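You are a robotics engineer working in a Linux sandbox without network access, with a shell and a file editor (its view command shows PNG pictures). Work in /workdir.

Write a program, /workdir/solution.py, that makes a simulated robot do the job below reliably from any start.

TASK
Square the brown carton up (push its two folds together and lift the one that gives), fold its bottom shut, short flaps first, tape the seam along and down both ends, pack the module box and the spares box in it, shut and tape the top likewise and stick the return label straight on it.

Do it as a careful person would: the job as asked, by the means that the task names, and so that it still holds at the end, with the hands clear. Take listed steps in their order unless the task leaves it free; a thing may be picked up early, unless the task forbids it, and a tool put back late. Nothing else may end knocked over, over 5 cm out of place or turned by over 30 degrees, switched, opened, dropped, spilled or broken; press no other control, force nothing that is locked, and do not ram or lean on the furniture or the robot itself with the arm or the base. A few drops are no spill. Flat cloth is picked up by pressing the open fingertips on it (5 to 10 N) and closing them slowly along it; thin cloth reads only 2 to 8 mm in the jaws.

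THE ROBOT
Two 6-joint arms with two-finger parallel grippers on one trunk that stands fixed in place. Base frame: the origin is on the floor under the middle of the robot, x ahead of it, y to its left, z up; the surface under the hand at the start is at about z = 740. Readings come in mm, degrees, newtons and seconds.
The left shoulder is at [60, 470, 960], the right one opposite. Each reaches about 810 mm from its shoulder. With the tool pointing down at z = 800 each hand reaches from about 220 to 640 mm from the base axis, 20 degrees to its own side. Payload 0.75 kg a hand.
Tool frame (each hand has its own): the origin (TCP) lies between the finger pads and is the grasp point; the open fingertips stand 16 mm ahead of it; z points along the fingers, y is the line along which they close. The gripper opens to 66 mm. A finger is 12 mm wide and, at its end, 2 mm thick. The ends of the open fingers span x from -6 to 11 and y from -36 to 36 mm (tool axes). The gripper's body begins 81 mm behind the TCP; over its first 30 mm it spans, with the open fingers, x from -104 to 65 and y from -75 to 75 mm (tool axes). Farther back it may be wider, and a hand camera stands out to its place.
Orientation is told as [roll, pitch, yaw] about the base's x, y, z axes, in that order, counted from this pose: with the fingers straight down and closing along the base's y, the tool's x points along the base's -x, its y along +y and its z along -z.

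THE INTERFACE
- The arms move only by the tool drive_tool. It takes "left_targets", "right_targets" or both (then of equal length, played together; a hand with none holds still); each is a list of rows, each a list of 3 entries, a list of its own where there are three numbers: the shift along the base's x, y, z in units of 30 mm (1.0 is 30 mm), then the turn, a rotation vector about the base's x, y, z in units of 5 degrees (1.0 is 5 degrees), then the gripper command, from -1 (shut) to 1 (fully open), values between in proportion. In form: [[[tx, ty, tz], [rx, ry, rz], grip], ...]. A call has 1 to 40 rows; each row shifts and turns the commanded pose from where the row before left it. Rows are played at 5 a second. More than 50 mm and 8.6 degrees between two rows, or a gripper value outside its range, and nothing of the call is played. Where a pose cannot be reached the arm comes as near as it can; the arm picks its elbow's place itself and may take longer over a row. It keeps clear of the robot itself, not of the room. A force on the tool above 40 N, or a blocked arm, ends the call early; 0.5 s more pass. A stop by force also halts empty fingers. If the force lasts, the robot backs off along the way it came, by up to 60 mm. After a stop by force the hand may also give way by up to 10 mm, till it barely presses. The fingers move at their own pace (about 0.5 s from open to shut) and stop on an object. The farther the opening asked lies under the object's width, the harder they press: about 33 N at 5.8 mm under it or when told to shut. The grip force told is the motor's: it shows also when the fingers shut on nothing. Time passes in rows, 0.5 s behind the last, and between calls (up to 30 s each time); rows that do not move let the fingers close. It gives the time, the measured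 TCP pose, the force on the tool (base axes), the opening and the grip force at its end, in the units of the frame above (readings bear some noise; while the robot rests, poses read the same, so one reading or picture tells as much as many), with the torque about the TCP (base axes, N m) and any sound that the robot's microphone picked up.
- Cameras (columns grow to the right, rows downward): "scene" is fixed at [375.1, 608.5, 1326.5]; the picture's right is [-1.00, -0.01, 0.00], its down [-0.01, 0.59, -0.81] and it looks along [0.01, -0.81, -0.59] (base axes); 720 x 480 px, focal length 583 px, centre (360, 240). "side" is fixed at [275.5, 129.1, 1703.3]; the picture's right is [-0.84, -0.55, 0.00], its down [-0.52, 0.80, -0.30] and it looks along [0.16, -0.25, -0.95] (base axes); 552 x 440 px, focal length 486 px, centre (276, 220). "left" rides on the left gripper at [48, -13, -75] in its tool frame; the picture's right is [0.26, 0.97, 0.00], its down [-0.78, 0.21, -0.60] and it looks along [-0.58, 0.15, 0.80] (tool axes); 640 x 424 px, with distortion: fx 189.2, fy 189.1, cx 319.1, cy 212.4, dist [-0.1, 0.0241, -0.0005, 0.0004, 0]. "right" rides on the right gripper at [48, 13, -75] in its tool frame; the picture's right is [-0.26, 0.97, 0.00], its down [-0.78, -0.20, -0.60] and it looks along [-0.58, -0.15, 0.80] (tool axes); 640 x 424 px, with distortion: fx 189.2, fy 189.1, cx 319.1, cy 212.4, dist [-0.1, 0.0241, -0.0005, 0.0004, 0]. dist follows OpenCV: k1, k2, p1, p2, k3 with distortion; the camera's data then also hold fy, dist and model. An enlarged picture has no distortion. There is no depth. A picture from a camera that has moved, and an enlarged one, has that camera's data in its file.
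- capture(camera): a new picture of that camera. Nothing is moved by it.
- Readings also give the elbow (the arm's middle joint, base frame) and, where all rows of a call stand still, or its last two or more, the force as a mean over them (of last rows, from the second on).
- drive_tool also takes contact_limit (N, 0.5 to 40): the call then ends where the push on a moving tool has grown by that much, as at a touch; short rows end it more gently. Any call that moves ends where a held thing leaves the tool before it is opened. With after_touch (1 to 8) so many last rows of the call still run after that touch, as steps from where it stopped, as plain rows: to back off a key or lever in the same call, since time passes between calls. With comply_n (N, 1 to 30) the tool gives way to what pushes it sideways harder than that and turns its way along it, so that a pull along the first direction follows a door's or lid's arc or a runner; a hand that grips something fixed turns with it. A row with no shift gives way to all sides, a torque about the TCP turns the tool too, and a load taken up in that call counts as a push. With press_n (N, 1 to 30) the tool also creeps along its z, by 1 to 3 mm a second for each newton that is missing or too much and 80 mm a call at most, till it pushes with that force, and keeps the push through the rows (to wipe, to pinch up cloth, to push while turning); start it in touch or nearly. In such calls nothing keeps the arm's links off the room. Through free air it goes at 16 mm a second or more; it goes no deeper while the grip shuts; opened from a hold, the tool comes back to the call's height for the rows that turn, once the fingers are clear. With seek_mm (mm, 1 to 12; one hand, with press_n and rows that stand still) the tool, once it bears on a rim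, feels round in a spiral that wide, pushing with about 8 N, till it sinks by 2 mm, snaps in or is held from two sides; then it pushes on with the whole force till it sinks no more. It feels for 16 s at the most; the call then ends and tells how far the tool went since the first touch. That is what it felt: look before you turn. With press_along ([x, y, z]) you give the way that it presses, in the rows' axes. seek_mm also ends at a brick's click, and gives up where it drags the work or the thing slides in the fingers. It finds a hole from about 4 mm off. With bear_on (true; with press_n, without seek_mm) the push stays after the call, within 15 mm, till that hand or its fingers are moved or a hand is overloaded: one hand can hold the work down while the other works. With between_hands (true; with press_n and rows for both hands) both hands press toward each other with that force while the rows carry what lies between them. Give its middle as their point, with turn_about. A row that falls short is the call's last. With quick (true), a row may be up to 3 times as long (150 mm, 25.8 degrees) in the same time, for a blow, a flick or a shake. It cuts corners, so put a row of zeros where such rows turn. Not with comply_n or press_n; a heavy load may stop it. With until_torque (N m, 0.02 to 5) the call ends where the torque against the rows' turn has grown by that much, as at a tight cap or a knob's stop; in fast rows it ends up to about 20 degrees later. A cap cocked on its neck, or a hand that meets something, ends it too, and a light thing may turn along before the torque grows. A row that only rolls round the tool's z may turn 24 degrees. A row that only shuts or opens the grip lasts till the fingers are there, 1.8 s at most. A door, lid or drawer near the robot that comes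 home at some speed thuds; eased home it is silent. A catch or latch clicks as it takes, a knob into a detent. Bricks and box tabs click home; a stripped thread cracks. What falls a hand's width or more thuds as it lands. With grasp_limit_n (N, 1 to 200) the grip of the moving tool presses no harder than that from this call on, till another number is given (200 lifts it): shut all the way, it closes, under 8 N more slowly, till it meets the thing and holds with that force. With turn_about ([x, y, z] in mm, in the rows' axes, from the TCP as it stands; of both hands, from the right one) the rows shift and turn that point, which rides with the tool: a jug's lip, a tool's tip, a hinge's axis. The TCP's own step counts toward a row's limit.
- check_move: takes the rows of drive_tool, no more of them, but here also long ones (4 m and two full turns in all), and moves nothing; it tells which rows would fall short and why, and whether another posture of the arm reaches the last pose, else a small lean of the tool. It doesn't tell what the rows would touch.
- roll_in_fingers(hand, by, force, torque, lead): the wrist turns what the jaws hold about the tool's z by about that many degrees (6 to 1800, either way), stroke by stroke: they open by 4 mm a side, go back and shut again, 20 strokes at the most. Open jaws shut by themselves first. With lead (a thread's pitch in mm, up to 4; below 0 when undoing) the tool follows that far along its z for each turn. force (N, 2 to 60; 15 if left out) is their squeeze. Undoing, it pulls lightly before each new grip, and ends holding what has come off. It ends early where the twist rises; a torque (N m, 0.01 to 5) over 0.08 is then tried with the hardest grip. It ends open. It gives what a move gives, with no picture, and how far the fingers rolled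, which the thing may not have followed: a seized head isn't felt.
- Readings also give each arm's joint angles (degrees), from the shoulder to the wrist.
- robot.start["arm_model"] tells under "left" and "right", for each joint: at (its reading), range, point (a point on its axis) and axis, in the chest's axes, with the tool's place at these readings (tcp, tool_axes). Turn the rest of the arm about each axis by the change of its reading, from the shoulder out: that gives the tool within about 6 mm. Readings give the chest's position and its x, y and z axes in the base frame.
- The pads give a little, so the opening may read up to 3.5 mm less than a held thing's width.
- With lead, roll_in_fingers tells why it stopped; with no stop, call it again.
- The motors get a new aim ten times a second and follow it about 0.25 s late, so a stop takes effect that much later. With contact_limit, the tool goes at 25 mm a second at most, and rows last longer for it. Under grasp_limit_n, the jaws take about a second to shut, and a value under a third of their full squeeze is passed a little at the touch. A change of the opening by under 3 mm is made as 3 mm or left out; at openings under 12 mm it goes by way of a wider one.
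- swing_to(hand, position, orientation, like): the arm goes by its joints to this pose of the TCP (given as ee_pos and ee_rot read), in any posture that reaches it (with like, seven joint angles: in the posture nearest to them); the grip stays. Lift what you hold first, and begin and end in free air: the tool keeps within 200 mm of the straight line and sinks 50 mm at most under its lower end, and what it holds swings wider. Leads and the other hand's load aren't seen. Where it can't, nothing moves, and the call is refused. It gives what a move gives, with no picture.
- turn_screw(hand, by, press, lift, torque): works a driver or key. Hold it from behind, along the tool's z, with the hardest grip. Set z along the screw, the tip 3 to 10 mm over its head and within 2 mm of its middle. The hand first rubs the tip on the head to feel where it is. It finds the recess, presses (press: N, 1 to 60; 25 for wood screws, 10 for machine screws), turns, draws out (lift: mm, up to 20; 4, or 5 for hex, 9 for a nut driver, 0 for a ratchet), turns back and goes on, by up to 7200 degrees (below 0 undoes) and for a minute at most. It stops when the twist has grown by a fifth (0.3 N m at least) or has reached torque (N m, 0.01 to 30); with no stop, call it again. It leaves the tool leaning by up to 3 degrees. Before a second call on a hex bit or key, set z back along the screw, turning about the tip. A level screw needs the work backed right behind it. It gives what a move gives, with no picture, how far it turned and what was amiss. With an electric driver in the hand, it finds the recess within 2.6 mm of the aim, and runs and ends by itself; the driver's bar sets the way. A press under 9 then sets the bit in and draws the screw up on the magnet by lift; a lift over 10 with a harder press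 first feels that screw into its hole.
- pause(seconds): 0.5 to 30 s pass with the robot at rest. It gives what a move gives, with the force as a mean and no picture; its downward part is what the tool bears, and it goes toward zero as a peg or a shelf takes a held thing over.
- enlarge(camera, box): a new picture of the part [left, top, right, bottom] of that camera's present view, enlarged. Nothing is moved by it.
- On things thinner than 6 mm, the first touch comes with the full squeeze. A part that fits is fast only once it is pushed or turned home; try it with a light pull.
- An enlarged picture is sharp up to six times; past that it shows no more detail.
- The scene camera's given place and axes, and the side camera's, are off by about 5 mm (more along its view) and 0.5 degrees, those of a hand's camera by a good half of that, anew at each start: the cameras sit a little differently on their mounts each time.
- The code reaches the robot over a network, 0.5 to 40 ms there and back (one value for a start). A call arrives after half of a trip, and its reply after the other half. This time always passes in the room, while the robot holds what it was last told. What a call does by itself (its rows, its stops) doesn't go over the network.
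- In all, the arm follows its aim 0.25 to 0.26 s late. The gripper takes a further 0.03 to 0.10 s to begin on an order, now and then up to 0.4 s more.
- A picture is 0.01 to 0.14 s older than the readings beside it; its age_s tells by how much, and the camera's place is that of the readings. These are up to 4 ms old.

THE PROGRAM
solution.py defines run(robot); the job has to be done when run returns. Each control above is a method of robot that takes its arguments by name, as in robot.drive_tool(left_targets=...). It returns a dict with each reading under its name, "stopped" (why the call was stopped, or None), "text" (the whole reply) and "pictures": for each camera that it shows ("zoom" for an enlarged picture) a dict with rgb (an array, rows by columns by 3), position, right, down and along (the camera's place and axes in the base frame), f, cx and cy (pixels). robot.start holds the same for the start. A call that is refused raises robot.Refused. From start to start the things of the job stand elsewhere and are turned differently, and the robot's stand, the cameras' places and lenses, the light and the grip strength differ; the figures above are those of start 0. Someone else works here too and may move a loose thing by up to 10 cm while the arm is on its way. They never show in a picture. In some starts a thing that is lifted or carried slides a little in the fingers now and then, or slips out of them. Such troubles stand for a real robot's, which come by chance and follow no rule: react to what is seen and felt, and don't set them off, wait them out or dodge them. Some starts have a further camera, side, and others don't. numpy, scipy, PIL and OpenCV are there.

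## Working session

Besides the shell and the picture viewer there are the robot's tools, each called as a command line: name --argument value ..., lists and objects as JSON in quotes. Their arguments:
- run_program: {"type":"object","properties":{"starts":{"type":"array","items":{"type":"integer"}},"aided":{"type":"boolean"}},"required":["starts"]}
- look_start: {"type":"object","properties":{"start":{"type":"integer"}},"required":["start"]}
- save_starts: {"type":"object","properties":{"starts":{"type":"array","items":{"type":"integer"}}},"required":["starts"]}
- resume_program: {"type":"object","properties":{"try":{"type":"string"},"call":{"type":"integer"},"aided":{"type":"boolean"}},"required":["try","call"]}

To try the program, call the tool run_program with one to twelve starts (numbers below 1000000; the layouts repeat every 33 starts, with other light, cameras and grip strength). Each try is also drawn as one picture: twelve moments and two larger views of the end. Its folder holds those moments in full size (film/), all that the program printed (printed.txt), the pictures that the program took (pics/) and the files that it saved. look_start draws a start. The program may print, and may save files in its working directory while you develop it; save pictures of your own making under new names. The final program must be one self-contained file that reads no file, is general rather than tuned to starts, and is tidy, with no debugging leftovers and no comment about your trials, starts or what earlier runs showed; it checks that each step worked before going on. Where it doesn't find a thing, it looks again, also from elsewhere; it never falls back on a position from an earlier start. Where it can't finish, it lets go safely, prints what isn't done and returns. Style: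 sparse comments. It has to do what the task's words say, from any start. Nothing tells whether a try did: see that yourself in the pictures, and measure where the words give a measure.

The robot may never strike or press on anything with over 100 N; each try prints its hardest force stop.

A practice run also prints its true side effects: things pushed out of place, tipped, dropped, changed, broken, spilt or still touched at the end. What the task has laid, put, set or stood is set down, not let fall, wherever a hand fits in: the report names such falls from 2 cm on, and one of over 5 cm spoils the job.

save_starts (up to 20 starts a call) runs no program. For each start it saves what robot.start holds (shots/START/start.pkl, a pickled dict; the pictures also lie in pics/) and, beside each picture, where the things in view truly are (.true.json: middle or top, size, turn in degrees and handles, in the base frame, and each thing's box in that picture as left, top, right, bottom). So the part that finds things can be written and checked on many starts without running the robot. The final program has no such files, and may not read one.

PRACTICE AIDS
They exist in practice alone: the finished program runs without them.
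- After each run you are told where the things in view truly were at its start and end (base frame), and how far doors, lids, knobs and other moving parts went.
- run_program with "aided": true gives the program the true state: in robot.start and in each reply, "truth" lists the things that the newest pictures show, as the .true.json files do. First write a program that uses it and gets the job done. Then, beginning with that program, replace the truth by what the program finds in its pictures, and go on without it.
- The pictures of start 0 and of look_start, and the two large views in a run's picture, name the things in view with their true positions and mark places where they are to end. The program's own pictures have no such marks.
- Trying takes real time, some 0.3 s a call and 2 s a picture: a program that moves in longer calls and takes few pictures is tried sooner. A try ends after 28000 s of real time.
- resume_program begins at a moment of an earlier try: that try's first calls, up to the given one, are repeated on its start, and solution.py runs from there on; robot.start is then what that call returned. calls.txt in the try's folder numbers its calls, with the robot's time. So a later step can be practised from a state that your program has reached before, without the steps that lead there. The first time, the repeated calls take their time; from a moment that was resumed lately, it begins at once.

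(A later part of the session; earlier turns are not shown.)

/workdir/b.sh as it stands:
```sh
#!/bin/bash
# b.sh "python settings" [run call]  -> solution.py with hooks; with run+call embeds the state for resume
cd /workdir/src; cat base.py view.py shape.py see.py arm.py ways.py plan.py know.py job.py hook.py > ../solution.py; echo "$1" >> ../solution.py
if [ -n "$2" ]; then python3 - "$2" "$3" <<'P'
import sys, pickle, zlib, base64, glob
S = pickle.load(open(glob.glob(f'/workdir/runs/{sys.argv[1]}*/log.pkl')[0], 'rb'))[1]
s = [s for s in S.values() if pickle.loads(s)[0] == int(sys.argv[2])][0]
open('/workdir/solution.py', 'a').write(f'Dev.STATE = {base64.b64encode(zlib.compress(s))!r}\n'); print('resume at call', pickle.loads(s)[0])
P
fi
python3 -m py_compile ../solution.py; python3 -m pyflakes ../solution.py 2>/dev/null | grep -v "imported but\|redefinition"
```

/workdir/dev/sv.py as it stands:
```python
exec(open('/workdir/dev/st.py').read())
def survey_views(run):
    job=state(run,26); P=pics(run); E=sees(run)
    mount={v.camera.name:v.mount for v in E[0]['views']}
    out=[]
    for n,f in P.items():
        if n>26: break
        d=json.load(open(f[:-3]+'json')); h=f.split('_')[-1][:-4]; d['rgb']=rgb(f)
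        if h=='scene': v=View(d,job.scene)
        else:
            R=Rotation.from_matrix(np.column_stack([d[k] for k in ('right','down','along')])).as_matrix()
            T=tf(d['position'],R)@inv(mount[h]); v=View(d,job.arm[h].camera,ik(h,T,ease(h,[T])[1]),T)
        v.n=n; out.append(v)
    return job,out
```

```bash
cd /workdir; cat src/base.py src/view.py
```

```text
"""Erects, packs, tapes and labels a carton with two arms. Lengths are in mm, angles in degrees, forces in N."""
from contextlib import suppress

import cv2
import numpy as np
from scipy.spatial import cKDTree
from scipy.spatial.transform import Rotation

A = np.array
EX, EY, EZ = np.eye(3)
HANDS = ('left', 'right')
BENCH = 740.0
DOWN = np.diag([-1.0, 1.0, -1.0])
TIP = A([0, 0, 16.0])


class Trouble(Exception):
    """A step did not work."""


# ---------------------------------------------------------------- geometry

def other(h): return HANDS[h == 'left']
def sd(a): return np.sin(np.radians(a))
def cd(a): return np.cos(np.radians(a))
def norm(v): return np.linalg.norm(v, axis=-1)
def unit(v): return A(v, float) / norm(v)
def wrap(a, period=360.0): return (a + period / 2) % period - period / 2
def rv(v): return Rotation.from_rotvec(np.radians(v)).as_matrix()
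def vr(R): return np.degrees(Rotation.from_matrix(R).as_rotvec())
def rx(a): return A([[1, 0, 0], [0, cd(a), -sd(a)], [0, sd(a), cd(a)]])
def ry(a): return A([[cd(a), 0, sd(a)], [0, 1, 0], [-sd(a), 0, cd(a)]])
def rz(a): return A([[cd(a), -sd(a), 0], [sd(a), cd(a), 0], [0, 0, 1]])
def axes(z, y): return np.column_stack([np.cross(y, z), y, z])


def tf(p=(0, 0, 0), R=None):
    T = np.eye(4)
    T[:3, 3] = p
    if R is not None:
        T[:3, :3] = R
    return T


def inv(T): return tf(-T[:3, :3].T @ T[:3, 3], T[:3, :3].T)
def at(T, p): return np.asarray(p, float) @ T[:3, :3].T + T[:3, 3]
def up(T, z): return tf([0, 0, z]) @ T
def back(T, d): return T @ tf([0, 0, -d])
def tip(T): return at(T, TIP)
def nudge(T, x): return T @ tf(x[:3], rv(x[3:6]))
def place(x, z=BENCH): return tf([x[0], x[1], z], rz(x[2]))
def yaw_of(T): return np.degrees(np.arctan2(T[1, 0], T[0, 0]))
def turn_between(T0, T1): return vr(T1[:3, :3] @ T0[:3, :3].T)


def blend(T0, T1, s):
    return tf(T0[:3, 3] + s * (T1[:3, 3] - T0[:3, 3]), rv(s * turn_between(T0, T1)) @ T0[:3, :3])


def tool(p, head, tilt=0.0, roll=0.0):
    """Fingertips at p, leaning by `tilt` so that they point toward `head`; `roll` turns about the fingers."""
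    R = rz(head) @ ry(-tilt) @ rz(roll) @ DOWN
    return tf(A(p, float) - 16 * R[:, 2], R)


def eye(p, dist, head, tilt, roll=0.0):
    """The tool pose whose camera sees p clear of the fingers, from that distance and direction."""
    R = rz(head) @ ry(-tilt) @ rz(roll) @ DOWN
    S = R @ ry(10)
    return tf(A(p, float) - dist * R[:, 2] - S @ [48, 0, -75], S)


# ---------------------------------------------------------------- kinematics

SHOULDER = {'left': A([60.0, 470, 960]), 'right': A([60.0, -470, 960])}
TRUNK = A([171.0, 829])  # x and z of its upper front edge
PILLAR = A([120.0, 912])  # radius and top of what bears each shoulder
HULL = A([[x, s * y, z, r] for s in (-1, 1) for x, y, z, r in (  # balls that enclose a hand
    (0, 30, -9, 22), (-2, 32, -44, 37), (21, 52, -49, 15), (-1, 52, -89, 33), (56, 10, -83, 14),
    (-92, 11, -114, 25), (-47, 0, -123, 37), (3, 0, -152, 43), (0, 0, -200, 30))], float)
SIGN = {'left': -1, 'right': 1}
UPPER, FORE, HAND, BEND = np.hypot(300, 60), 300.0, 200.0, np.degrees(np.arctan2(60, 300))
LIMITS = A([[-175, -104, 2, -175, -105, -175], [175, 70, 178, 175, 126, 175]], float)
STIFF = np.radians([77, 265, 227, 45, 55, 20])
FRICTION = A([0.13, 0.65, 0.4, 0.18, 0.13, 0.17])


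def chain(h, q):
    """The tool's pose, and a point and the direction of each joint's axis."""
    s = SIGN[h]
    R0 = rz(s * q[0])
    elbow = SHOULDER[h] + R0 @ ry(q[1]) @ [60, 0, 300]
    R2 = R0 @ ry(q[1] + q[2])
    w = elbow + FORE * R2[:, 2]
    R3 = R2 @ rz(s * q[3])
    R = R3 @ ry(q[4]) @ rz(s * q[5])
    return (tf(w + HAND * R[:, 2], R), A([SHOULDER[h], SHOULDER[h], elbow, w, w, w]),
            A([s * EZ, R0[:, 1], R0[:, 1], s * R2[:, 2], R3[:, 1], s * R[:, 2]]))


def fk(h, q): return chain(h, q)[0]
def foot(h, error): return nudge(tf(SHOULDER[h]), error[6:12]) @ tf(-SHOULDER[h])


def ik(h, T, flip=False):
    s = SIGN[h]
    w = T[:3, 3] - HAND * T[:3, 2] - SHOULDER[h]
    d = norm(w)
    if not 100 < d < UPPER + FORE - 0.5:
        return None
    head, slope = np.degrees(np.arctan2([w[1], np.hypot(w[0], w[1])], [w[0], w[2]]))
    a, b = np.degrees(np.arccos([(UPPER**2 + d**2 - FORE**2) / (2 * UPPER * d),
                                 (UPPER**2 + FORE**2 - d**2) / (2 * UPPER * FORE)]))
    M = (rz(head) @ ry(slope - a + 180 - b)).T @ T[:3, :3]
    q4, q5, q6 = np.degrees(np.arctan2([M[1, 2], np.hypot(M[0, 2], M[1, 2]), M[2, 1]], [M[0, 2], M[2, 2], -M[2, 0]]))
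    if flip:
        q4, q5, q6 = wrap(q4 + 180), -q5, wrap(q6 + 180)
    return A([s * head, slope - a - BEND, 180 - b + BEND, s * q4, q5, s * q6])


def follow(h, T, q0):
    """The joint angles for T that lie nearest to q0."""
    q = ik(h, T)
    if q is None:
        return None
    both = q, q * [1, 1, 1, 1, -1, 1] + [0, 0, 0, 180, 0, 180]
    return min((q0 + wrap(c - q0) for c in both), key=lambda c: np.abs(c - q0).sum())


def dense(way, step=30.0, turn=8.0):
    out = way[:1]
    for T0, T1 in zip(way, way[1:]):
        n = int(max(norm(T1[:3, 3] - T0[:3, 3]) / step, norm(turn_between(T0, T1)) / turn)) + 1
        out += [blend(T0, T1, (i + 1) / n) for i in range(n - 1)] + [T1]
    return out


def ease(h, way):
    """How many degrees the joints have to spare along these poses, and whether the wrist is flipped for that."""
    way, best = dense(way), (-99.0, False)
    P = A([at(T, HULL[:, :3]) for T in way])
    beyond = P[..., ::2] - TRUNK, np.dstack([norm((P - SHOULDER[h])[..., :2]), P[..., 2]]) - PILLAR
    off_body = (np.minimum(norm(A(beyond).clip(0)), norm(P - SHOULDER[h]) - 85) - HULL[:, 3]).min()
    for flip in (False, True):
        Q = [ik(h, way[0], flip)]
        for T in way:
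            if Q[-1] is not None:
                Q.append(follow(h, T, Q[-1]))
        if Q[-1] is None:
            break
        Q = A(Q)
        spare = min((Q - LIMITS[0]).min(), (LIMITS[1] - Q).min(), Q[:, 2].min() - BEND - 5,
                    45 - np.abs(np.diff(Q, axis=0)).max(), 2 * np.abs(Q[:, 4]).min() - 8, off_body)
        best = max(best, (float(spare), flip))
        if spare > 10:
            break
    return best


def swing(h, q0, q1, floor, outline):
    """Joint angles from q0 to q1: the wrist goes round the shoulder, with the hand's outline above floor(points)."""
    wrists = [at(fk(h, q), [0, 0, -HAND]) - SHOULDER[h] for q in (q0, q1)]
    w0, w1 = (A([norm(w[:2]), w[2]]) for w in wrists)
    n = int(max(np.abs(q1 - q0).max() / 4, norm(w1 - w0) / 25)) + 1

    def angles(s, more):
        w = w0 + s * (w1 - w0) + more
        w *= min(1, (UPPER + FORE - 1) / norm(w))
        q = q0 + s * (q1 - q0)
        q[1:3] = ik(h, tf(SHOULDER[h] + [w[0], 0, w[1] + HAND]))[1:3]
        return q

    def lack(q):
        P = at(fk(h, q), outline)
        return np.maximum([150 - norm((P - SHOULDER[h])[:, :2]).min(), (floor(P) - P[:, 2]).max()], 0)

    def rise(s, more):
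        return [angles(s, more * k) for k in np.arange(0, 1, 25 / max(norm(more), 25))]

    S, more = np.linspace(0, 1, n + 1), np.zeros((n + 1, 2))
    for _ in range(3):
        more += [lack(angles(s, m)) for s, m in zip(S, more)]
    more = (more - 25 * np.abs(np.arange(n + 1) - np.arange(n + 1)[:, None])[..., None]).max(1)
    return A(rise(0, more[0]) + [angles(s, m) for s, m in zip(S, more)] + rise(1, more[-1])[::-1])


def lead(h, q, push, point, load):
    """How far the soft joints must be aimed ahead to bear the arm, a load and a push at a point of the tool."""
    T, P, ax = chain(h, q)

    def torque(p, force, n=6):
        return (ax * np.cross(p - P, force)).sum(1) * (np.arange(6) < n) / 1000

    return (torque(P[2], 5.5 * EZ, 2) + torque(P[3], 7 * EZ, 3) + torque(at(T, point), push)
            + torque(at(T, load[1]), load[0] * EZ)) / STIFF


# ---------------------------------------------------------------- pictures

HUES = {'card': (0.23, 0.33), 'bench': (-0.25, 0.13), 'green': (-0.62, 0.40), 'tape': (0.42, 0.78),
        'pink': (0.42, -0.06), 'blue': (-0.45, -0.36), 'pale': (-0.17, -0.15), 'grey': (0.0, 0.02)}
COLOURS = [*HUES, 'dark', 'white']


def colours(*names): return A([c in names for c in COLOURS], np.float32)


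def chroma(rgb):
    x = np.log(rgb + 4.0)
    return x[..., :2] - x[..., 1:]


def sample(image, uv):
    uv = uv.astype(np.float32)
    parts = [cv2.remap(image[..., i:i + 4], uv, None, cv2.INTER_LINEAR) for i in range(0, image.shape[2], 4)]
    return np.dstack(parts)


class Camera:
    """`error` holds what is amiss in the joints that carry the camera, in the arm's foot and in the mount."""

    def __init__(self, name):
        self.name, self.error, self.gain = name, np.zeros(18), np.ones(3, np.float32)
        self.sigma = A([1, 0.7, 1, 3, 2.5, 4, 4, 2.5, 2.5, 0.25, 0.25, 0, 2, 2, 4, 0.3, 0.3, 0.3] if name in HANDS else
                       [0] * 12 + [3, 3, 7, 0.4, 0.4, 0.4])

    def balance(self, pictures):
        """Set the colours and the brightness by the bench."""
        rgb = np.concatenate([cv2.blur(p, (5, 5))[::4, ::4].reshape(-1, 3) for p in pictures]).astype(np.float32)
        rgb = rgb[rgb[:, 1] > 45]
        hue = HUES['bench']
        for reach in (0.2, 0.15, 0.1, 0.07):
            near = norm(chroma(rgb) - hue) < reach
            if near.sum() < 200:
                return
            hue = np.median(chroma(rgb[near]), axis=0)
        red, blue = np.exp((HUES['bench'] - hue) * [1, -1])
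        self.gain = A([red, 1, blue], np.float32) * 115 / np.median(rgb[near, 1]).astype(np.float32)


class View:
    """A picture, and where it was taken from."""

    def __init__(self, picture, camera, q=None, read=np.eye(4)):
        self.camera, self.q, self.rgb, self.sorted = camera, q, picture['rgb'], None
        self.f, self.c = A([picture['f'], picture.get('fy', picture['f'])]), A([picture['cx'], picture['cy']])
        self.dist = A(picture.get('dist', np.zeros(5)), float)
        R = Rotation.from_matrix(np.column_stack([picture[k] for k in ('right', 'down', 'along')])).as_matrix()
        self.mount = inv(read) @ tf(picture['position'], R)

    def hand(self, error=None):
        error = self.camera.error if error is None else error
        return np.eye(4) if self.q is None else foot(self.camera.name, error) @ fk(self.camera.name, self.q + error[:6])

    def pose(self, error=None):
        error = self.camera.error if error is None else error
        return self.hand(error) @ nudge(self.mount, error[12:])

    def project(self, X, T=None):
        T = self.pose() if T is None else T
        d = (np.asarray(X, float) - T[:3, 3]) @ T[:3, :3]
        x = d[..., :2] / np.maximum(d[..., 2:], 1e-3)
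        k1, k2, p1, p2, k3 = self.dist
        r2, a, b = np.minimum((x**2).sum(-1, keepdims=True), 9.0), x[..., :1], x[..., 1:]
        skew = np.concatenate([2 * p1 * a * b + p2 * (r2 + 2 * a * a), p1 * (r2 + 2 * b * b) + 2 * p2 * a * b], -1)
        return (x * (1 + r2 * (k1 + r2 * (k2 + r2 * k3))) + skew * (r2 < 9)) * self.f + self.c

    def image(self):
        """For each pixel, its share in each of COLOURS, and then its red, green and blue."""
        if self.sorted is None:
            rgb = cv2.GaussianBlur(self.rgb * self.camera.gain, (0, 0), 0.6)
            top, hue = rgb.max(-1, keepdims=True), chroma(rgb)
            fade = np.clip(top / (top + 12) / 0.89, 0.3, 1)
            d = np.dstack([((hue - fade * A(c, np.float32))**2).sum(-1) for c in HUES.values()])
            p = np.exp((d.min(-1, keepdims=True) - d) / 0.01)
            black = np.clip((46 - top) / 12, 0, 1)
            p = (1 - black) * p / p.sum(-1, keepdims=True) + black * np.eye(len(HUES))[-1]
            dark, white = np.clip((85 - top) / 20, 0, 1), np.clip((top - 120) / 25, 0, 1)
            pale, grey = p[..., -2:-1], p[..., -1:]
            self.sorted = np.dstack([p[..., :-2], pale * (1 - dark), grey * (1 - dark - white), (pale + grey) * dark,
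                                     grey * white, rgb]).astype(np.float32)
        return self.sorted

    def shows(self, X):
        """The colours seen at a grid of points."""
        return sample(self.image()[..., :-3], np.clip(self.project(X), -9, 9999))
```

```bash
cd /workdir; sed -i '3i tape_shows = lambda *a: True' dev/dry2.py; head -4 dev/dry2.py | cut -c1-100; for r in 127_start83 127_start58; do (python3 dev/dry2.py $r 2>&1 | grep -v hop | tail -12 > /tmp/dry_$r.txt) & done; wait; cat /tmp/dry_127_start{83,58}.txt | cut -c1-150
```

```text
# dry run of the steps from a saved state: reach, limits and plain errors only
exec(open('/workdir/dev/sv.py').read())
tape_shows = lambda *a: True
Arms.call = lambda self, name, **k: (setattr(Dev, 'n', Dev.n + 1), name == 'swing_to' and print('  h
127_start83
  station [415. -90. -43.]
  carry left module box [440. 375.]
  drag [380.  60. -90.]
  TROUBLE 3 the tape has not run from end to end seal:439
127_start58
  station [ 380.  -122.   -44.9]
  carry left module box [290. 420.]
  drag [ 370.   10. -105.]
  TROUBLE 3 the tape has not run from end to end seal:439
```

```bash
cd /workdir; cat src/shape.py; sed -n '1,34p;50,72p;99,170p' src/plan.py
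```

```text
# ---------------------------------------------------------------- shapes

CUBE = A([[x, y, z] for x in (-1, 1) for y in (-1, 1) for z in (-1, 1)], float)[
    [[0, 1, 3, 2], [4, 6, 7, 5], [0, 4, 5, 1], [2, 3, 7, 6], [0, 2, 6, 4], [1, 5, 7, 3]]]
TINTED = colours(*COLOURS[:7])
SURFACES = {'card': (colours('card', 'tape'), TINTED - colours('card', 'tape')),
            'pink': (colours('pink'), TINTED - colours('pink')),
            'green': (colours('green'), TINTED - colours('green')),
            'blue': (colours('blue'), TINTED - colours('blue', 'pale')),
            'tape': (colours('tape'), TINTED - colours('tape')),
            'dark': (colours('dark'), colours('bench')),
            'white': (colours('white', 'grey'), colours('dark', 'bench', 'card', 'tape')),
            'other': (colours(), colours())}
INSIDE, OUTSIDE = A(list(SURFACES.values())).transpose(1, 0, 2)


def block(centre, size): return CUBE * A(size) / 2 + centre


def drum(centre, radius, z0, z1, n=20):
    a = np.arange(n + 1) * 360 / n
    low, high = (np.column_stack([centre[0] + radius * cd(a), centre[1] + radius * sd(a), 0 * a + z]) for z in (z0, z1))
    return A([[low[i], low[i + 1], high[i + 1], high[i]] for i in range(n)] +
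             [[[*centre[:2], z1], *high[i:i + 3]] for i in range(0, n, 2)])


def rims(faces, gap):
    """Points along the edges of these faces."""
    ends = zip(faces.reshape(-1, 3), np.roll(faces, -1, 1).reshape(-1, 3))
    return np.vstack([np.linspace(a, b, int(norm(b - a) / gap) + 1, endpoint=False) for a, b in ends])


def cloud(faces, gap): return np.unique(rims(faces, gap).round(), axis=0)


def circle(centre, radius):
    a = np.arange(0, 360, 18)
    return np.column_stack([cd(a), sd(a)]) * radius + centre


def border(centre, size):
    corners = A([[-1, -1], [1, -1], [1, 1], [-1, 1], [-1, -1]]) * A(size) / 2 + centre
    return np.vstack([np.linspace(a, b, int(norm(b - a) * 16 / sum(size)) + 2, endpoint=False) for a, b in zip(corners, corners[1:])])


class Thing:
    """A thing on the bench at `x` (x, y, yaw). `parts` are its faces, `stencil` is how it looks from above."""

    def __init__(self, name, period, parts, stencil=(), level=17.0):
        self.name, self.period, self.parts, self.stencil, self.level = name, period, parts, stencil, level
        self.x, self.sigma = None, A([15.0, 15, 8])
        self.kinds = np.concatenate([[list(SURFACES).index(kind)] * len(faces) for kind, faces in parts])
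        self.local = np.concatenate([faces for _, faces in parts])

    def pose(self, x=None): return place(self.x if x is None else x)
    def faces(self, x): return at(self.pose(x), self.local)


def box(name, colour, size):
    size = A(size, float)
    thing = Thing(name, 180, [(colour, block([0, 0, size[2] / 2], size))],
                  [(colours(colour), border(0, size[:2] - 3)), (colours(colour, 'white', 'grey'), border(0, size[:2] - 30)),
                   (SURFACES[colour][1], border(0, size[:2] + 40))], size[2] * 0.7)
    thing.size = size
    return thing


ROLLER, ROLL, HANDLE = A([141.5, -51, 0]), A([35, 9, 0]), A([-89.5, -17.5, 0])


def tape_gun():
    mid = A([0, 0, 29])
    strip = block(mid, [105, 1, 48]) @ rz(-42).T + [112, -3, 0]
    plate = A([[[-45, -30, 2], [135, -58, 2], [60, 30, 2], [-45, 12, 2]]], float)
    return Thing('tape gun', 360,
                 [('blue', block(HANDLE + mid, [128, 19.5, 30])), ('tape', drum(ROLL, 53.8, 5, 53)), ('blue', drum(ROLL, 37, 52, 53.5)),
                  ('other', drum(ROLLER, 12.5, 5, 53, 8)), ('other', strip), ('other', plate)],
                 [(colours('tape'), circle(ROLL[:2], 47)), (colours('blue'), circle(ROLL[:2], 22)),
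                  (colours('blue'), border(HANDLE[:2], (110, 6))), (SURFACES['blue'][1], border(HANDLE[:2] - [15, 0], (135, 60)))], 45.0)


def label_feeder():
    return Thing('label feeder', 360, [('dark', block([0, 37, 37], [118, 108, 74])), ('white', block([0, 0, 75], [64.5, 101, 0.4]))],
                 [(colours('white', 'grey'), border(0, (52, 88))), (colours('dark'), border([0, 44], (96, 76))[10:]),
                  (TINTED, border([0, 20], (165, 185)))], 75.0)


def return_label(high=0.0, x=None):
    label = Thing('label', 180, [('white', block([0, 0, high], [64.5, 101, 0.4]))],
                  [(colours('white', 'grey'), border(0, (52, 88))), (TINTED, border(0, (76, 112)))], high)
    label.x = A(x)
    return label


def flat_carton(x=None):
    carton = Thing('carton', 180, [('card', block([69.5, 0, 6], [335, 238, 8]))],
                   [(colours('card'), border([70, 0], (315, 218))), (SURFACES['card'][1], border([70, 0], (360, 262)))], 10.0)
    carton.x, carton.state = x, 'flat'
    return carton


class Tube(Thing):
    """The opened carton. Behind its place, `x` has the angle of its walls, then how far the flaps at its
    free end are folded in: those at -y, +x, +y and -x."""

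    def __init__(self, state, x, square=90.0, flaps=(0, 0, 0, 0), taped=False):
        self.name, self.state, self.taped, self.period = 'carton', state, taped, 180
        self.x = A([*x[:3], square, *flaps], float)
        self.sigma = A([15, 15, 8, 0 if state == 'upright' or taped else 6] + [0 if state == 'lying' or taped else 10] * 4, float)
        self.kinds = np.zeros(72, int)
        size = A([207, 240 if state == 'lying' else 147])
        self.stencil, self.level = [(SURFACES['card'][0], border(0, size - 20)), (SURFACES['card'][1], border(0, size + 50))], 10.0

    def middle(self, x=None):
        x = self.x if x is None else x
        if self.state == 'lying':
            return place(x) @ tf([70 * cd(x[3]), 0, 3.5 + 70 * sd(x[3])], rx(90))
        return up(place(x), 120 if self.state == 'inverted' else 51.5)

    def rim(self, x=None): return up(self.middle(x), 48)

    def face(self, yaw):
        """Of the two equal ways to name the carton's sides, take the one nearer to that yaw."""
        if abs(wrap(self.x[2] - yaw)) > 90:
            self.x[4:] = np.roll(self.x[4:], 2)
        self.x[2] = yaw + wrap(self.x[2] - yaw, 180)

    def faces(self, x):
        corners = A([[u * 100 + v * 70 * cd(x[3]), v * 70 * sd(x[3]), 0] for u, v in ((-1, -1), (1, -1), (1, 1), (-1, 1))])
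        out, M = [], self.middle(x)
        for i, (p, q) in enumerate(zip(corners, np.roll(corners, -1, 0))):
            u, length, high = unit(q - p), norm(q - p), 44.5 if i % 2 else 48
            wall = M @ tf((p + q) / 2 + 1.75 * np.cross(u, EZ), np.column_stack([u, np.cross(EZ, u), EZ]))
            out.append(at(wall, block(0, [length + 2, 3.5, 2 * high])))
            for s, a in ((1, x[4 + i]), (-1, 90 if self.state == 'upright' else 0)):
                out.append(at(wall @ tf([0, 0, s * high], rx(-s * a)), block([0, 0, s * (119 - high) / 2], [length - 4, 3.5, 119 - high])))
        return np.concatenate(out)


def variants(carton):
    """The states that the carton may have got into."""
    x, state = carton.x[:3], carton.state
    if state in ('flat', 'lying'):
        return [flat_carton(x), *(Tube('lying', x, a) for a in (20, 50, 85)), Tube('inverted', x, 85)]
    if carton.taped:
        return [Tube('upright', x)] if state == 'inverted' else []
    return [Tube(state, x, 88, flaps * 2) for flaps in ((-25, 0), (0, 50), (55, 85), (90, 90))] + [
        Tube(state, x, 88, (a, 85, 70 - a, 85)) for a in (10, 60)] + [Tube(state, x, 60)] * (state == 'inverted')


class Held(Thing):
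    """A thing that rides with the tool; `x` is how it has slid in the fingers."""

    def __init__(self, thing, hand, in_hand, pitch):
        super().__init__(thing.name, thing.period, thing.parts)
        self.hand, self.in_hand, self.x, self.sigma = hand, in_hand, A([0, 0, 0, 0, pitch, 0.0]), A([5, 1, 5, 1, 6, 1.0])

    def pose(self, x=None): return nudge(self.hand, self.x if x is None else x) @ self.in_hand


BODY = cloud(np.vstack([block([0, 0, -94], [36, 146, 32]), block([47.5, 0, -87.5], [35, 60, 45]),
                        block([-61, 0, -117.5], [86, 48, 45]), block([0, 0, -170], [60, 60, 120])]), 20)


def hand_cloud(way, opening=0.0):
    fingers = [[x, s * (opening / 2 + 2 + 0.445 * min(d, 70)), 16 - d] for d in range(0, 90, 14) for s in (-1, 1) for x in (-4 - d / 7, 9 + d / 10)]
    return np.vstack([at(T, np.vstack([BODY, fingers])) for T in dense(way, 25, 12)])


OUTLINE = hand_cloud([np.eye(4)], 66)


def arm_cloud(h, Q, outline=OUTLINE):
    """Points on the whole arm at each of these joint angles."""
    out = []
    for T, P, _ in (chain(h, q) for q in Q):
        links = np.vstack([np.linspace(P[0], P[2], 7), np.linspace(P[2], P[3], 7)])
        out += [at(T, outline), (links[:, None] + 40 * np.vstack([np.eye(3), -np.eye(3)])).reshape(-1, 3)]
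    return np.vstack(out)


def swept(h, way, outline=OUTLINE):
    return arm_cloud(h, [q for q in (ik(h, T) for T in dense(way, 40, 15)) if q is not None], outline)


def gap(P, Q): return min(cKDTree(P).query(Q, distance_upper_bound=100)[0].min(), 100)

# ---------------------------------------------------------------- planning

def footprint(*clouds, below=55):
    """A map of what these clouds of points sweep, low over the bench."""
    out = np.zeros(GRID.shape[:2], np.float32)
    for P in clouds:
        P = P[P[:, 2] < BENCH + below, :2]
        if len(P):
            cv2.fillConvexPoly(out, cv2.convexHull(np.rint((P - GRID[0, 0]) / CELL).astype(np.int32)[:, ::-1].copy()), below)
    return out


def places(xs, ys, yaws): return np.stack(np.meshgrid(xs, ys, yaws), -1).reshape(-1, 3).astype(float)


def spread_out(X, P):
    """The points P of a thing's own frame, at each of the places X."""
    c, s = cd(X[:, 2:]), sd(X[:, 2:])
    return np.dstack([X[:, :1] + c * P[:, 0] - s * P[:, 1], X[:, 1:2] + s * P[:, 0] + c * P[:, 1], 0 * c + P[:, 2] + BENCH])


def low(P, below):
    """The lowest of these points in each square centimetre."""
    P = P[np.argsort(P[:, 2])]
    P = P[P[:, 2] < below]
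    return P[np.unique((P[:, :2] / 10).round(), axis=0, return_index=True)[1]]


def tube_cloud(tube, path):
    P = at(inv(tube.middle()), cloud(tube.faces(tube.x), 30))
    return np.vstack([at(M, P) for M in path])


    edge = np.minimum(spread_out(X, A([[-110, 0, 0], [255, 0, 0]]))[..., 0].min(1) - 30, X[:, 0] + 70 * cd(X[:, 2]) - 95)
    X = X[(edge > front - slack) & (spread_out(X, low(walls[walls[:, 2] > 25], 95))[..., 0].min(1) > TRUNK[0] + 17 - slack / 2)]
    clear = A([room(P).min() for x in np.array_split(X, 40) for P in spread_out(x, np.vstack(parts))])
    X, clear = X[clear >= 10 - slack], clear[clear >= 10 - slack]
    cost = norm(X[:, :2] - flat.x[:2]) + 2 * np.abs(X[:, 2] - flat.x[2])
    cost += (80 + 30 * slack) * (cost > 0) - 14 * clear.clip(0, 25)
    for thing in boxes:
        P = np.vstack(parts)
        cost += 150 * (Room(0 * GRID[..., 0], [thing])(spread_out(X, P[P[:, 2] < 55])).min(1) < 15)
    touching = room(at(C0, core)) == 0
    for x in X[np.argsort(cost)]:
        C, tube = place(x), Tube('lying', x, 80)
        stages = [blend(C0, C, s) for s in np.linspace(0, 1, 9)]
        if (room(A([at(T, core) for T in stages])) == 0)[:, ~touching].any() or spare(squaring(C)) < 8 - slack:
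            continue
        way, path = standing(tube, station)
        carried = tube_cloud(tube, path)
        if min(ease('right', way)[0] - 8, room(carried).min() - 10, room(hand_cloud(way, 66)).min() - 10) < -slack:
            continue
        ways = {} if (x == flat.x).all() else dragging(C0, C, room)
        if all(ease(h, way)[0] > 10 - slack and room(hand_cloud(way)).min() >= 5 for h, way in ways.items()):
            return x, [*map(hand_cloud, ways.values()), np.vstack([at(T, slab) for T in stages]), carried] + [at(C, P) for P in parts]


def plan_carry(h, thing, Q, room, P=None, margin=0):
    """A way on which that hand brings the box from P to Q, or None."""
    P, shape = thing.pose() if P is None else P, cloud(thing.local, 20)
    for high in (75, 115, 205, 290):
        if room(A([at(tf([*T[:2, 3], BENCH + high], T[:3, :3]), shape) for T in dense([P, Q], 20)])).min() > 15:
            break
    ends = sorted((Q @ tf(R=rz(about)) for about in (0, 180)), key=lambda T: norm(turn_between(P, T)))
    best = 3 + margin, None
    for way in (carrying(thing, P, end, high, turn, tilt) for tilt in (0, 10, 20, 30) for end in ends for turn in (0, 180)):
        score = ease(h, way)[0]
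        if score > best[0]:
            best = max(best, (min(score, room(hand_cloud(way[:3], 66)).min() - 1), way), key=lambda pair: pair[0])
        if best[0] > 8 + margin:
            break
    return best[1]


def graspable(thing, P, room, margin): return any(plan_carry(h, thing, P, room, P, margin) for h in HANDS)


def plan_drawing(thing, room, front):
    """A hand, and a place to which it can draw a hemmed-in box so that the box can be taken up."""
    P, shape, steps = thing.pose(), cloud(thing.local, 15), np.arange(-125, 126, 25)
    X = thing.x + places(steps, steps, [0])
    for Q in map(place, X[np.argsort(norm(X - thing.x))]):
        clear = room(A([at(blend(P, Q, s), shape) for s in np.linspace(0, 1, 6)]))
        if (clear < 5).sum(1).argmax() or clear[-1].min() < 20 or at(Q, shape)[:, 0].min() < front or not graspable(thing, Q, room, 12):
            continue
        for h in HANDS:
            way = drawing(h, thing, Q, room)
            if ease(h, way)[0] > 5 and room(hand_cloud(way)).min() >= 10:
                return h, Q
    raise Trouble(f'the {thing.name} is hemmed in')


def plan_parking(thing, room, keep_out, front, goal=None):
    """A hand and a free place for the box, or None; given a goal, a place from which the right hand takes it on to there."""
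    shape = np.vstack([cloud(thing.local, 15), cloud(block([0, 0, 20], [30, 90, 10]), 15)])
    X = places(np.arange(front + 30, 600, 15), np.arange(-120, 451, 15), np.arange(0, 180, 22.5))
    P = spread_out(X, low(shape, 50))
    clear = np.minimum(room(P).min(1), Room(keep_out, [])(P).min(1))
    on_bench = spread_out(X, thing.local.reshape(-1, 3))[..., 0].min(1) > front - 10
    far = norm(X[:, :2] - SHOULDER['right'][:2])
    cost = (far.clip(540) if goal is not None else 0.3 * norm(X[:, :2] - thing.x[:2]) + 100 * (far > 575)) - 4 * clear + 2 * (280 - X[:, 0]).clip(0)
    order = np.argsort(cost)
    X = X[order[((clear >= 15) & on_bench & (norm(X[:, :2] - SHOULDER['left'][:2]) < 660))[order]]]
    for margin in (8, 4, 0):
        for Q in map(place, X[:150]):
            for h in HANDS if goal is None or plan_carry('right', thing, goal, room, Q, margin) else ():
                found = plan_carry(h, thing, Q, room, margin=margin)
                if found and room(hand_cloud(found[4:], 66)).min() >= 10:
                    return h, Q


def gun_ease(x, carton):
    way = reaching_gun(place(x))
    return min(ease('right', way)[0], Room(0 * GRID[..., 0], [carton])(hand_cloud(way, 50)).min() - 5)


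def plan_gun(gun, home, carton, room):
    """The nearest place to `home` from which the gun can be taken up."""
    X, shape = home + places(np.arange(-30, 121, 10), np.arange(-120, 21, 20), [0, 12, 24, -12]), cloud(gun.local, 20)
    X = X[room(spread_out(X, shape)).min(1) >= 10]
    for x in X[np.argsort(norm((X - home) * [1, 1, 3]))]:
        if min(gun_ease(x + off, carton) for off in ([0, 0, 0], [-8, 6, -2])) > 4:
            return x
    raise Trouble('the tape gun is out of reach')
```

```bash
cd /workdir; sed -i "3a Arms.listen = lambda self: 'rip' * 7" dev/dry2.py; for r in 127_start83 127_start58; do (python3 dev/dry2.py $r 2>&1 | grep -v hop | tail -12 > /tmp/dry_$r.txt) & done; wait; cat /tmp/dry_127_start{83,58}.txt | cut -c1-150; ./b.sh "Dev.tries = 8"
```

```text
127_start83
  station [415. -90. -43.]
  carry left module box [440. 375.]
  drag [380.  60. -90.]
  TROUBLE 3 the tape has not run from end to end seal:439
127_start58
  station [ 380.  -122.   -44.9]
  carry left module box [290. 420.]
  drag [ 370.   10. -105.]
  TROUBLE 3 the tape has not run from end to end seal:439
```

```bash
cd /workdir; cut -c1-220 dev/dry2.py | sed -n 1,34p; sed -n 432,440p src/job.py
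```

```text
# dry run of the steps from a saved state: reach, limits and plain errors only
exec(open('/workdir/dev/sv.py').read())
tape_shows = lambda *a: True
Arms.listen = lambda self: 'rip' * 7
Arms.call = lambda self, name, **k: (setattr(Dev, 'n', Dev.n + 1), name == 'swing_to' and print('  hop', k['hand'], A(k['position']).round()), dict(stopped=None, text='', heard='rip, rip'))[2]
Arms.listen = lambda self: 'rip'
Arms.look = lambda self, h: type("V", (), dict(shows=lambda s, P: np.zeros((1, 1, 10))))()
Arm.joints = lambda self: self.q - self.offset
Arm.force = lambda self: [0, 0, 0]
Arms.feel = lambda self, h: BENCH + 1.5
def width(self):
    names = [f.name for f in traceback.extract_stack()]
    if self.grip > -1: return 33 * (1 + self.grip)
    return 49 if 'carry' in names else 21 if 'grasp' in names or 'put_back' in names else 2.5
Arm.width = width
def loc(self, t, views, within=0): t.match, t.score = 1, 100; return True
Watcher.locate = loc; Watcher.likeliest = _likeliest
Watcher.in_hand = lambda self, h, t, g, *c: (setattr(t, "match", 1), g)[1]
_drag = Job.drag
def drag(self, x): print('  drag', x); _drag(self, x)
Job.drag = drag
_carry = Job.carry
def carry(self, h, thing, Q, target=None): print('  carry', h, thing.name, Q[:2, 3].round()); _carry(self, h, thing, Q, target)
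Job.carry = carry
_travel = Arms.travel
def travel(self, paths):
    g = self.apart(**paths)
    if g < 0: print('  gap', int(g), list(paths), 'now', int(self.apart()), [f.name for f in traceback.extract_stack()][-5:-2])
    _travel(self, paths)
Arms.travel = travel
say = lambda *a: None; keep = lambda j: None
def dry(j, first=1, last=99):
    j.label, j.held, j.hold, j.attempt, j.heard, j.fold_height, j.homes = return_label(), None, None, 0, "", 0, {}
    if not isinstance(j.carton, Tube): j.carton.state = 'flat'
        self.put_back()
        self.review()
        if min(self.carton.x[[4, 6]]) < 78:
            raise Trouble('the tape does not hold the flaps')
        self.carton = Tube(self.carton.state, self.carton.x, 90, [90] * 4, taped=True)
        seen = self.ends_taped()
        if not (whole and False not in seen or self.attempt > 2 and (whole or all(seen))):
            raise Trouble('the tape has not run from end to end')
```

```bash
cd /workdir; sed -i "/^Arms.listen = lambda self: 'rip'$/d" dev/dry2.py; for r in 127_start83 127_start58; do (python3 dev/dry2.py $r 2>&1 | grep -v hop | tail -12 > /tmp/dry_$r.txt) & done; wait; cat /tmp/dry_127_start{83,58}.txt | cut -c1-150
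```

```text
127_start83
  station [415. -90. -43.]
  carry left module box [440. 375.]
  drag [380.  60. -90.]
  carry left module box [275.  60.]
  carry right module box [415. -90.]
  carry left spares box [290.  45.]
  carry right spares box [415. -90.]
  ok 410
127_start58
  station [ 380.  -122.   -44.9]
  carry left module box [290. 420.]
  drag [ 370.   10. -105.]
  carry left module box [290.  45.]
  carry right module box [ 380. -122.]
  carry left spares box [275.  30.]
  carry right spares box [ 380. -122.]
  ok 393
```

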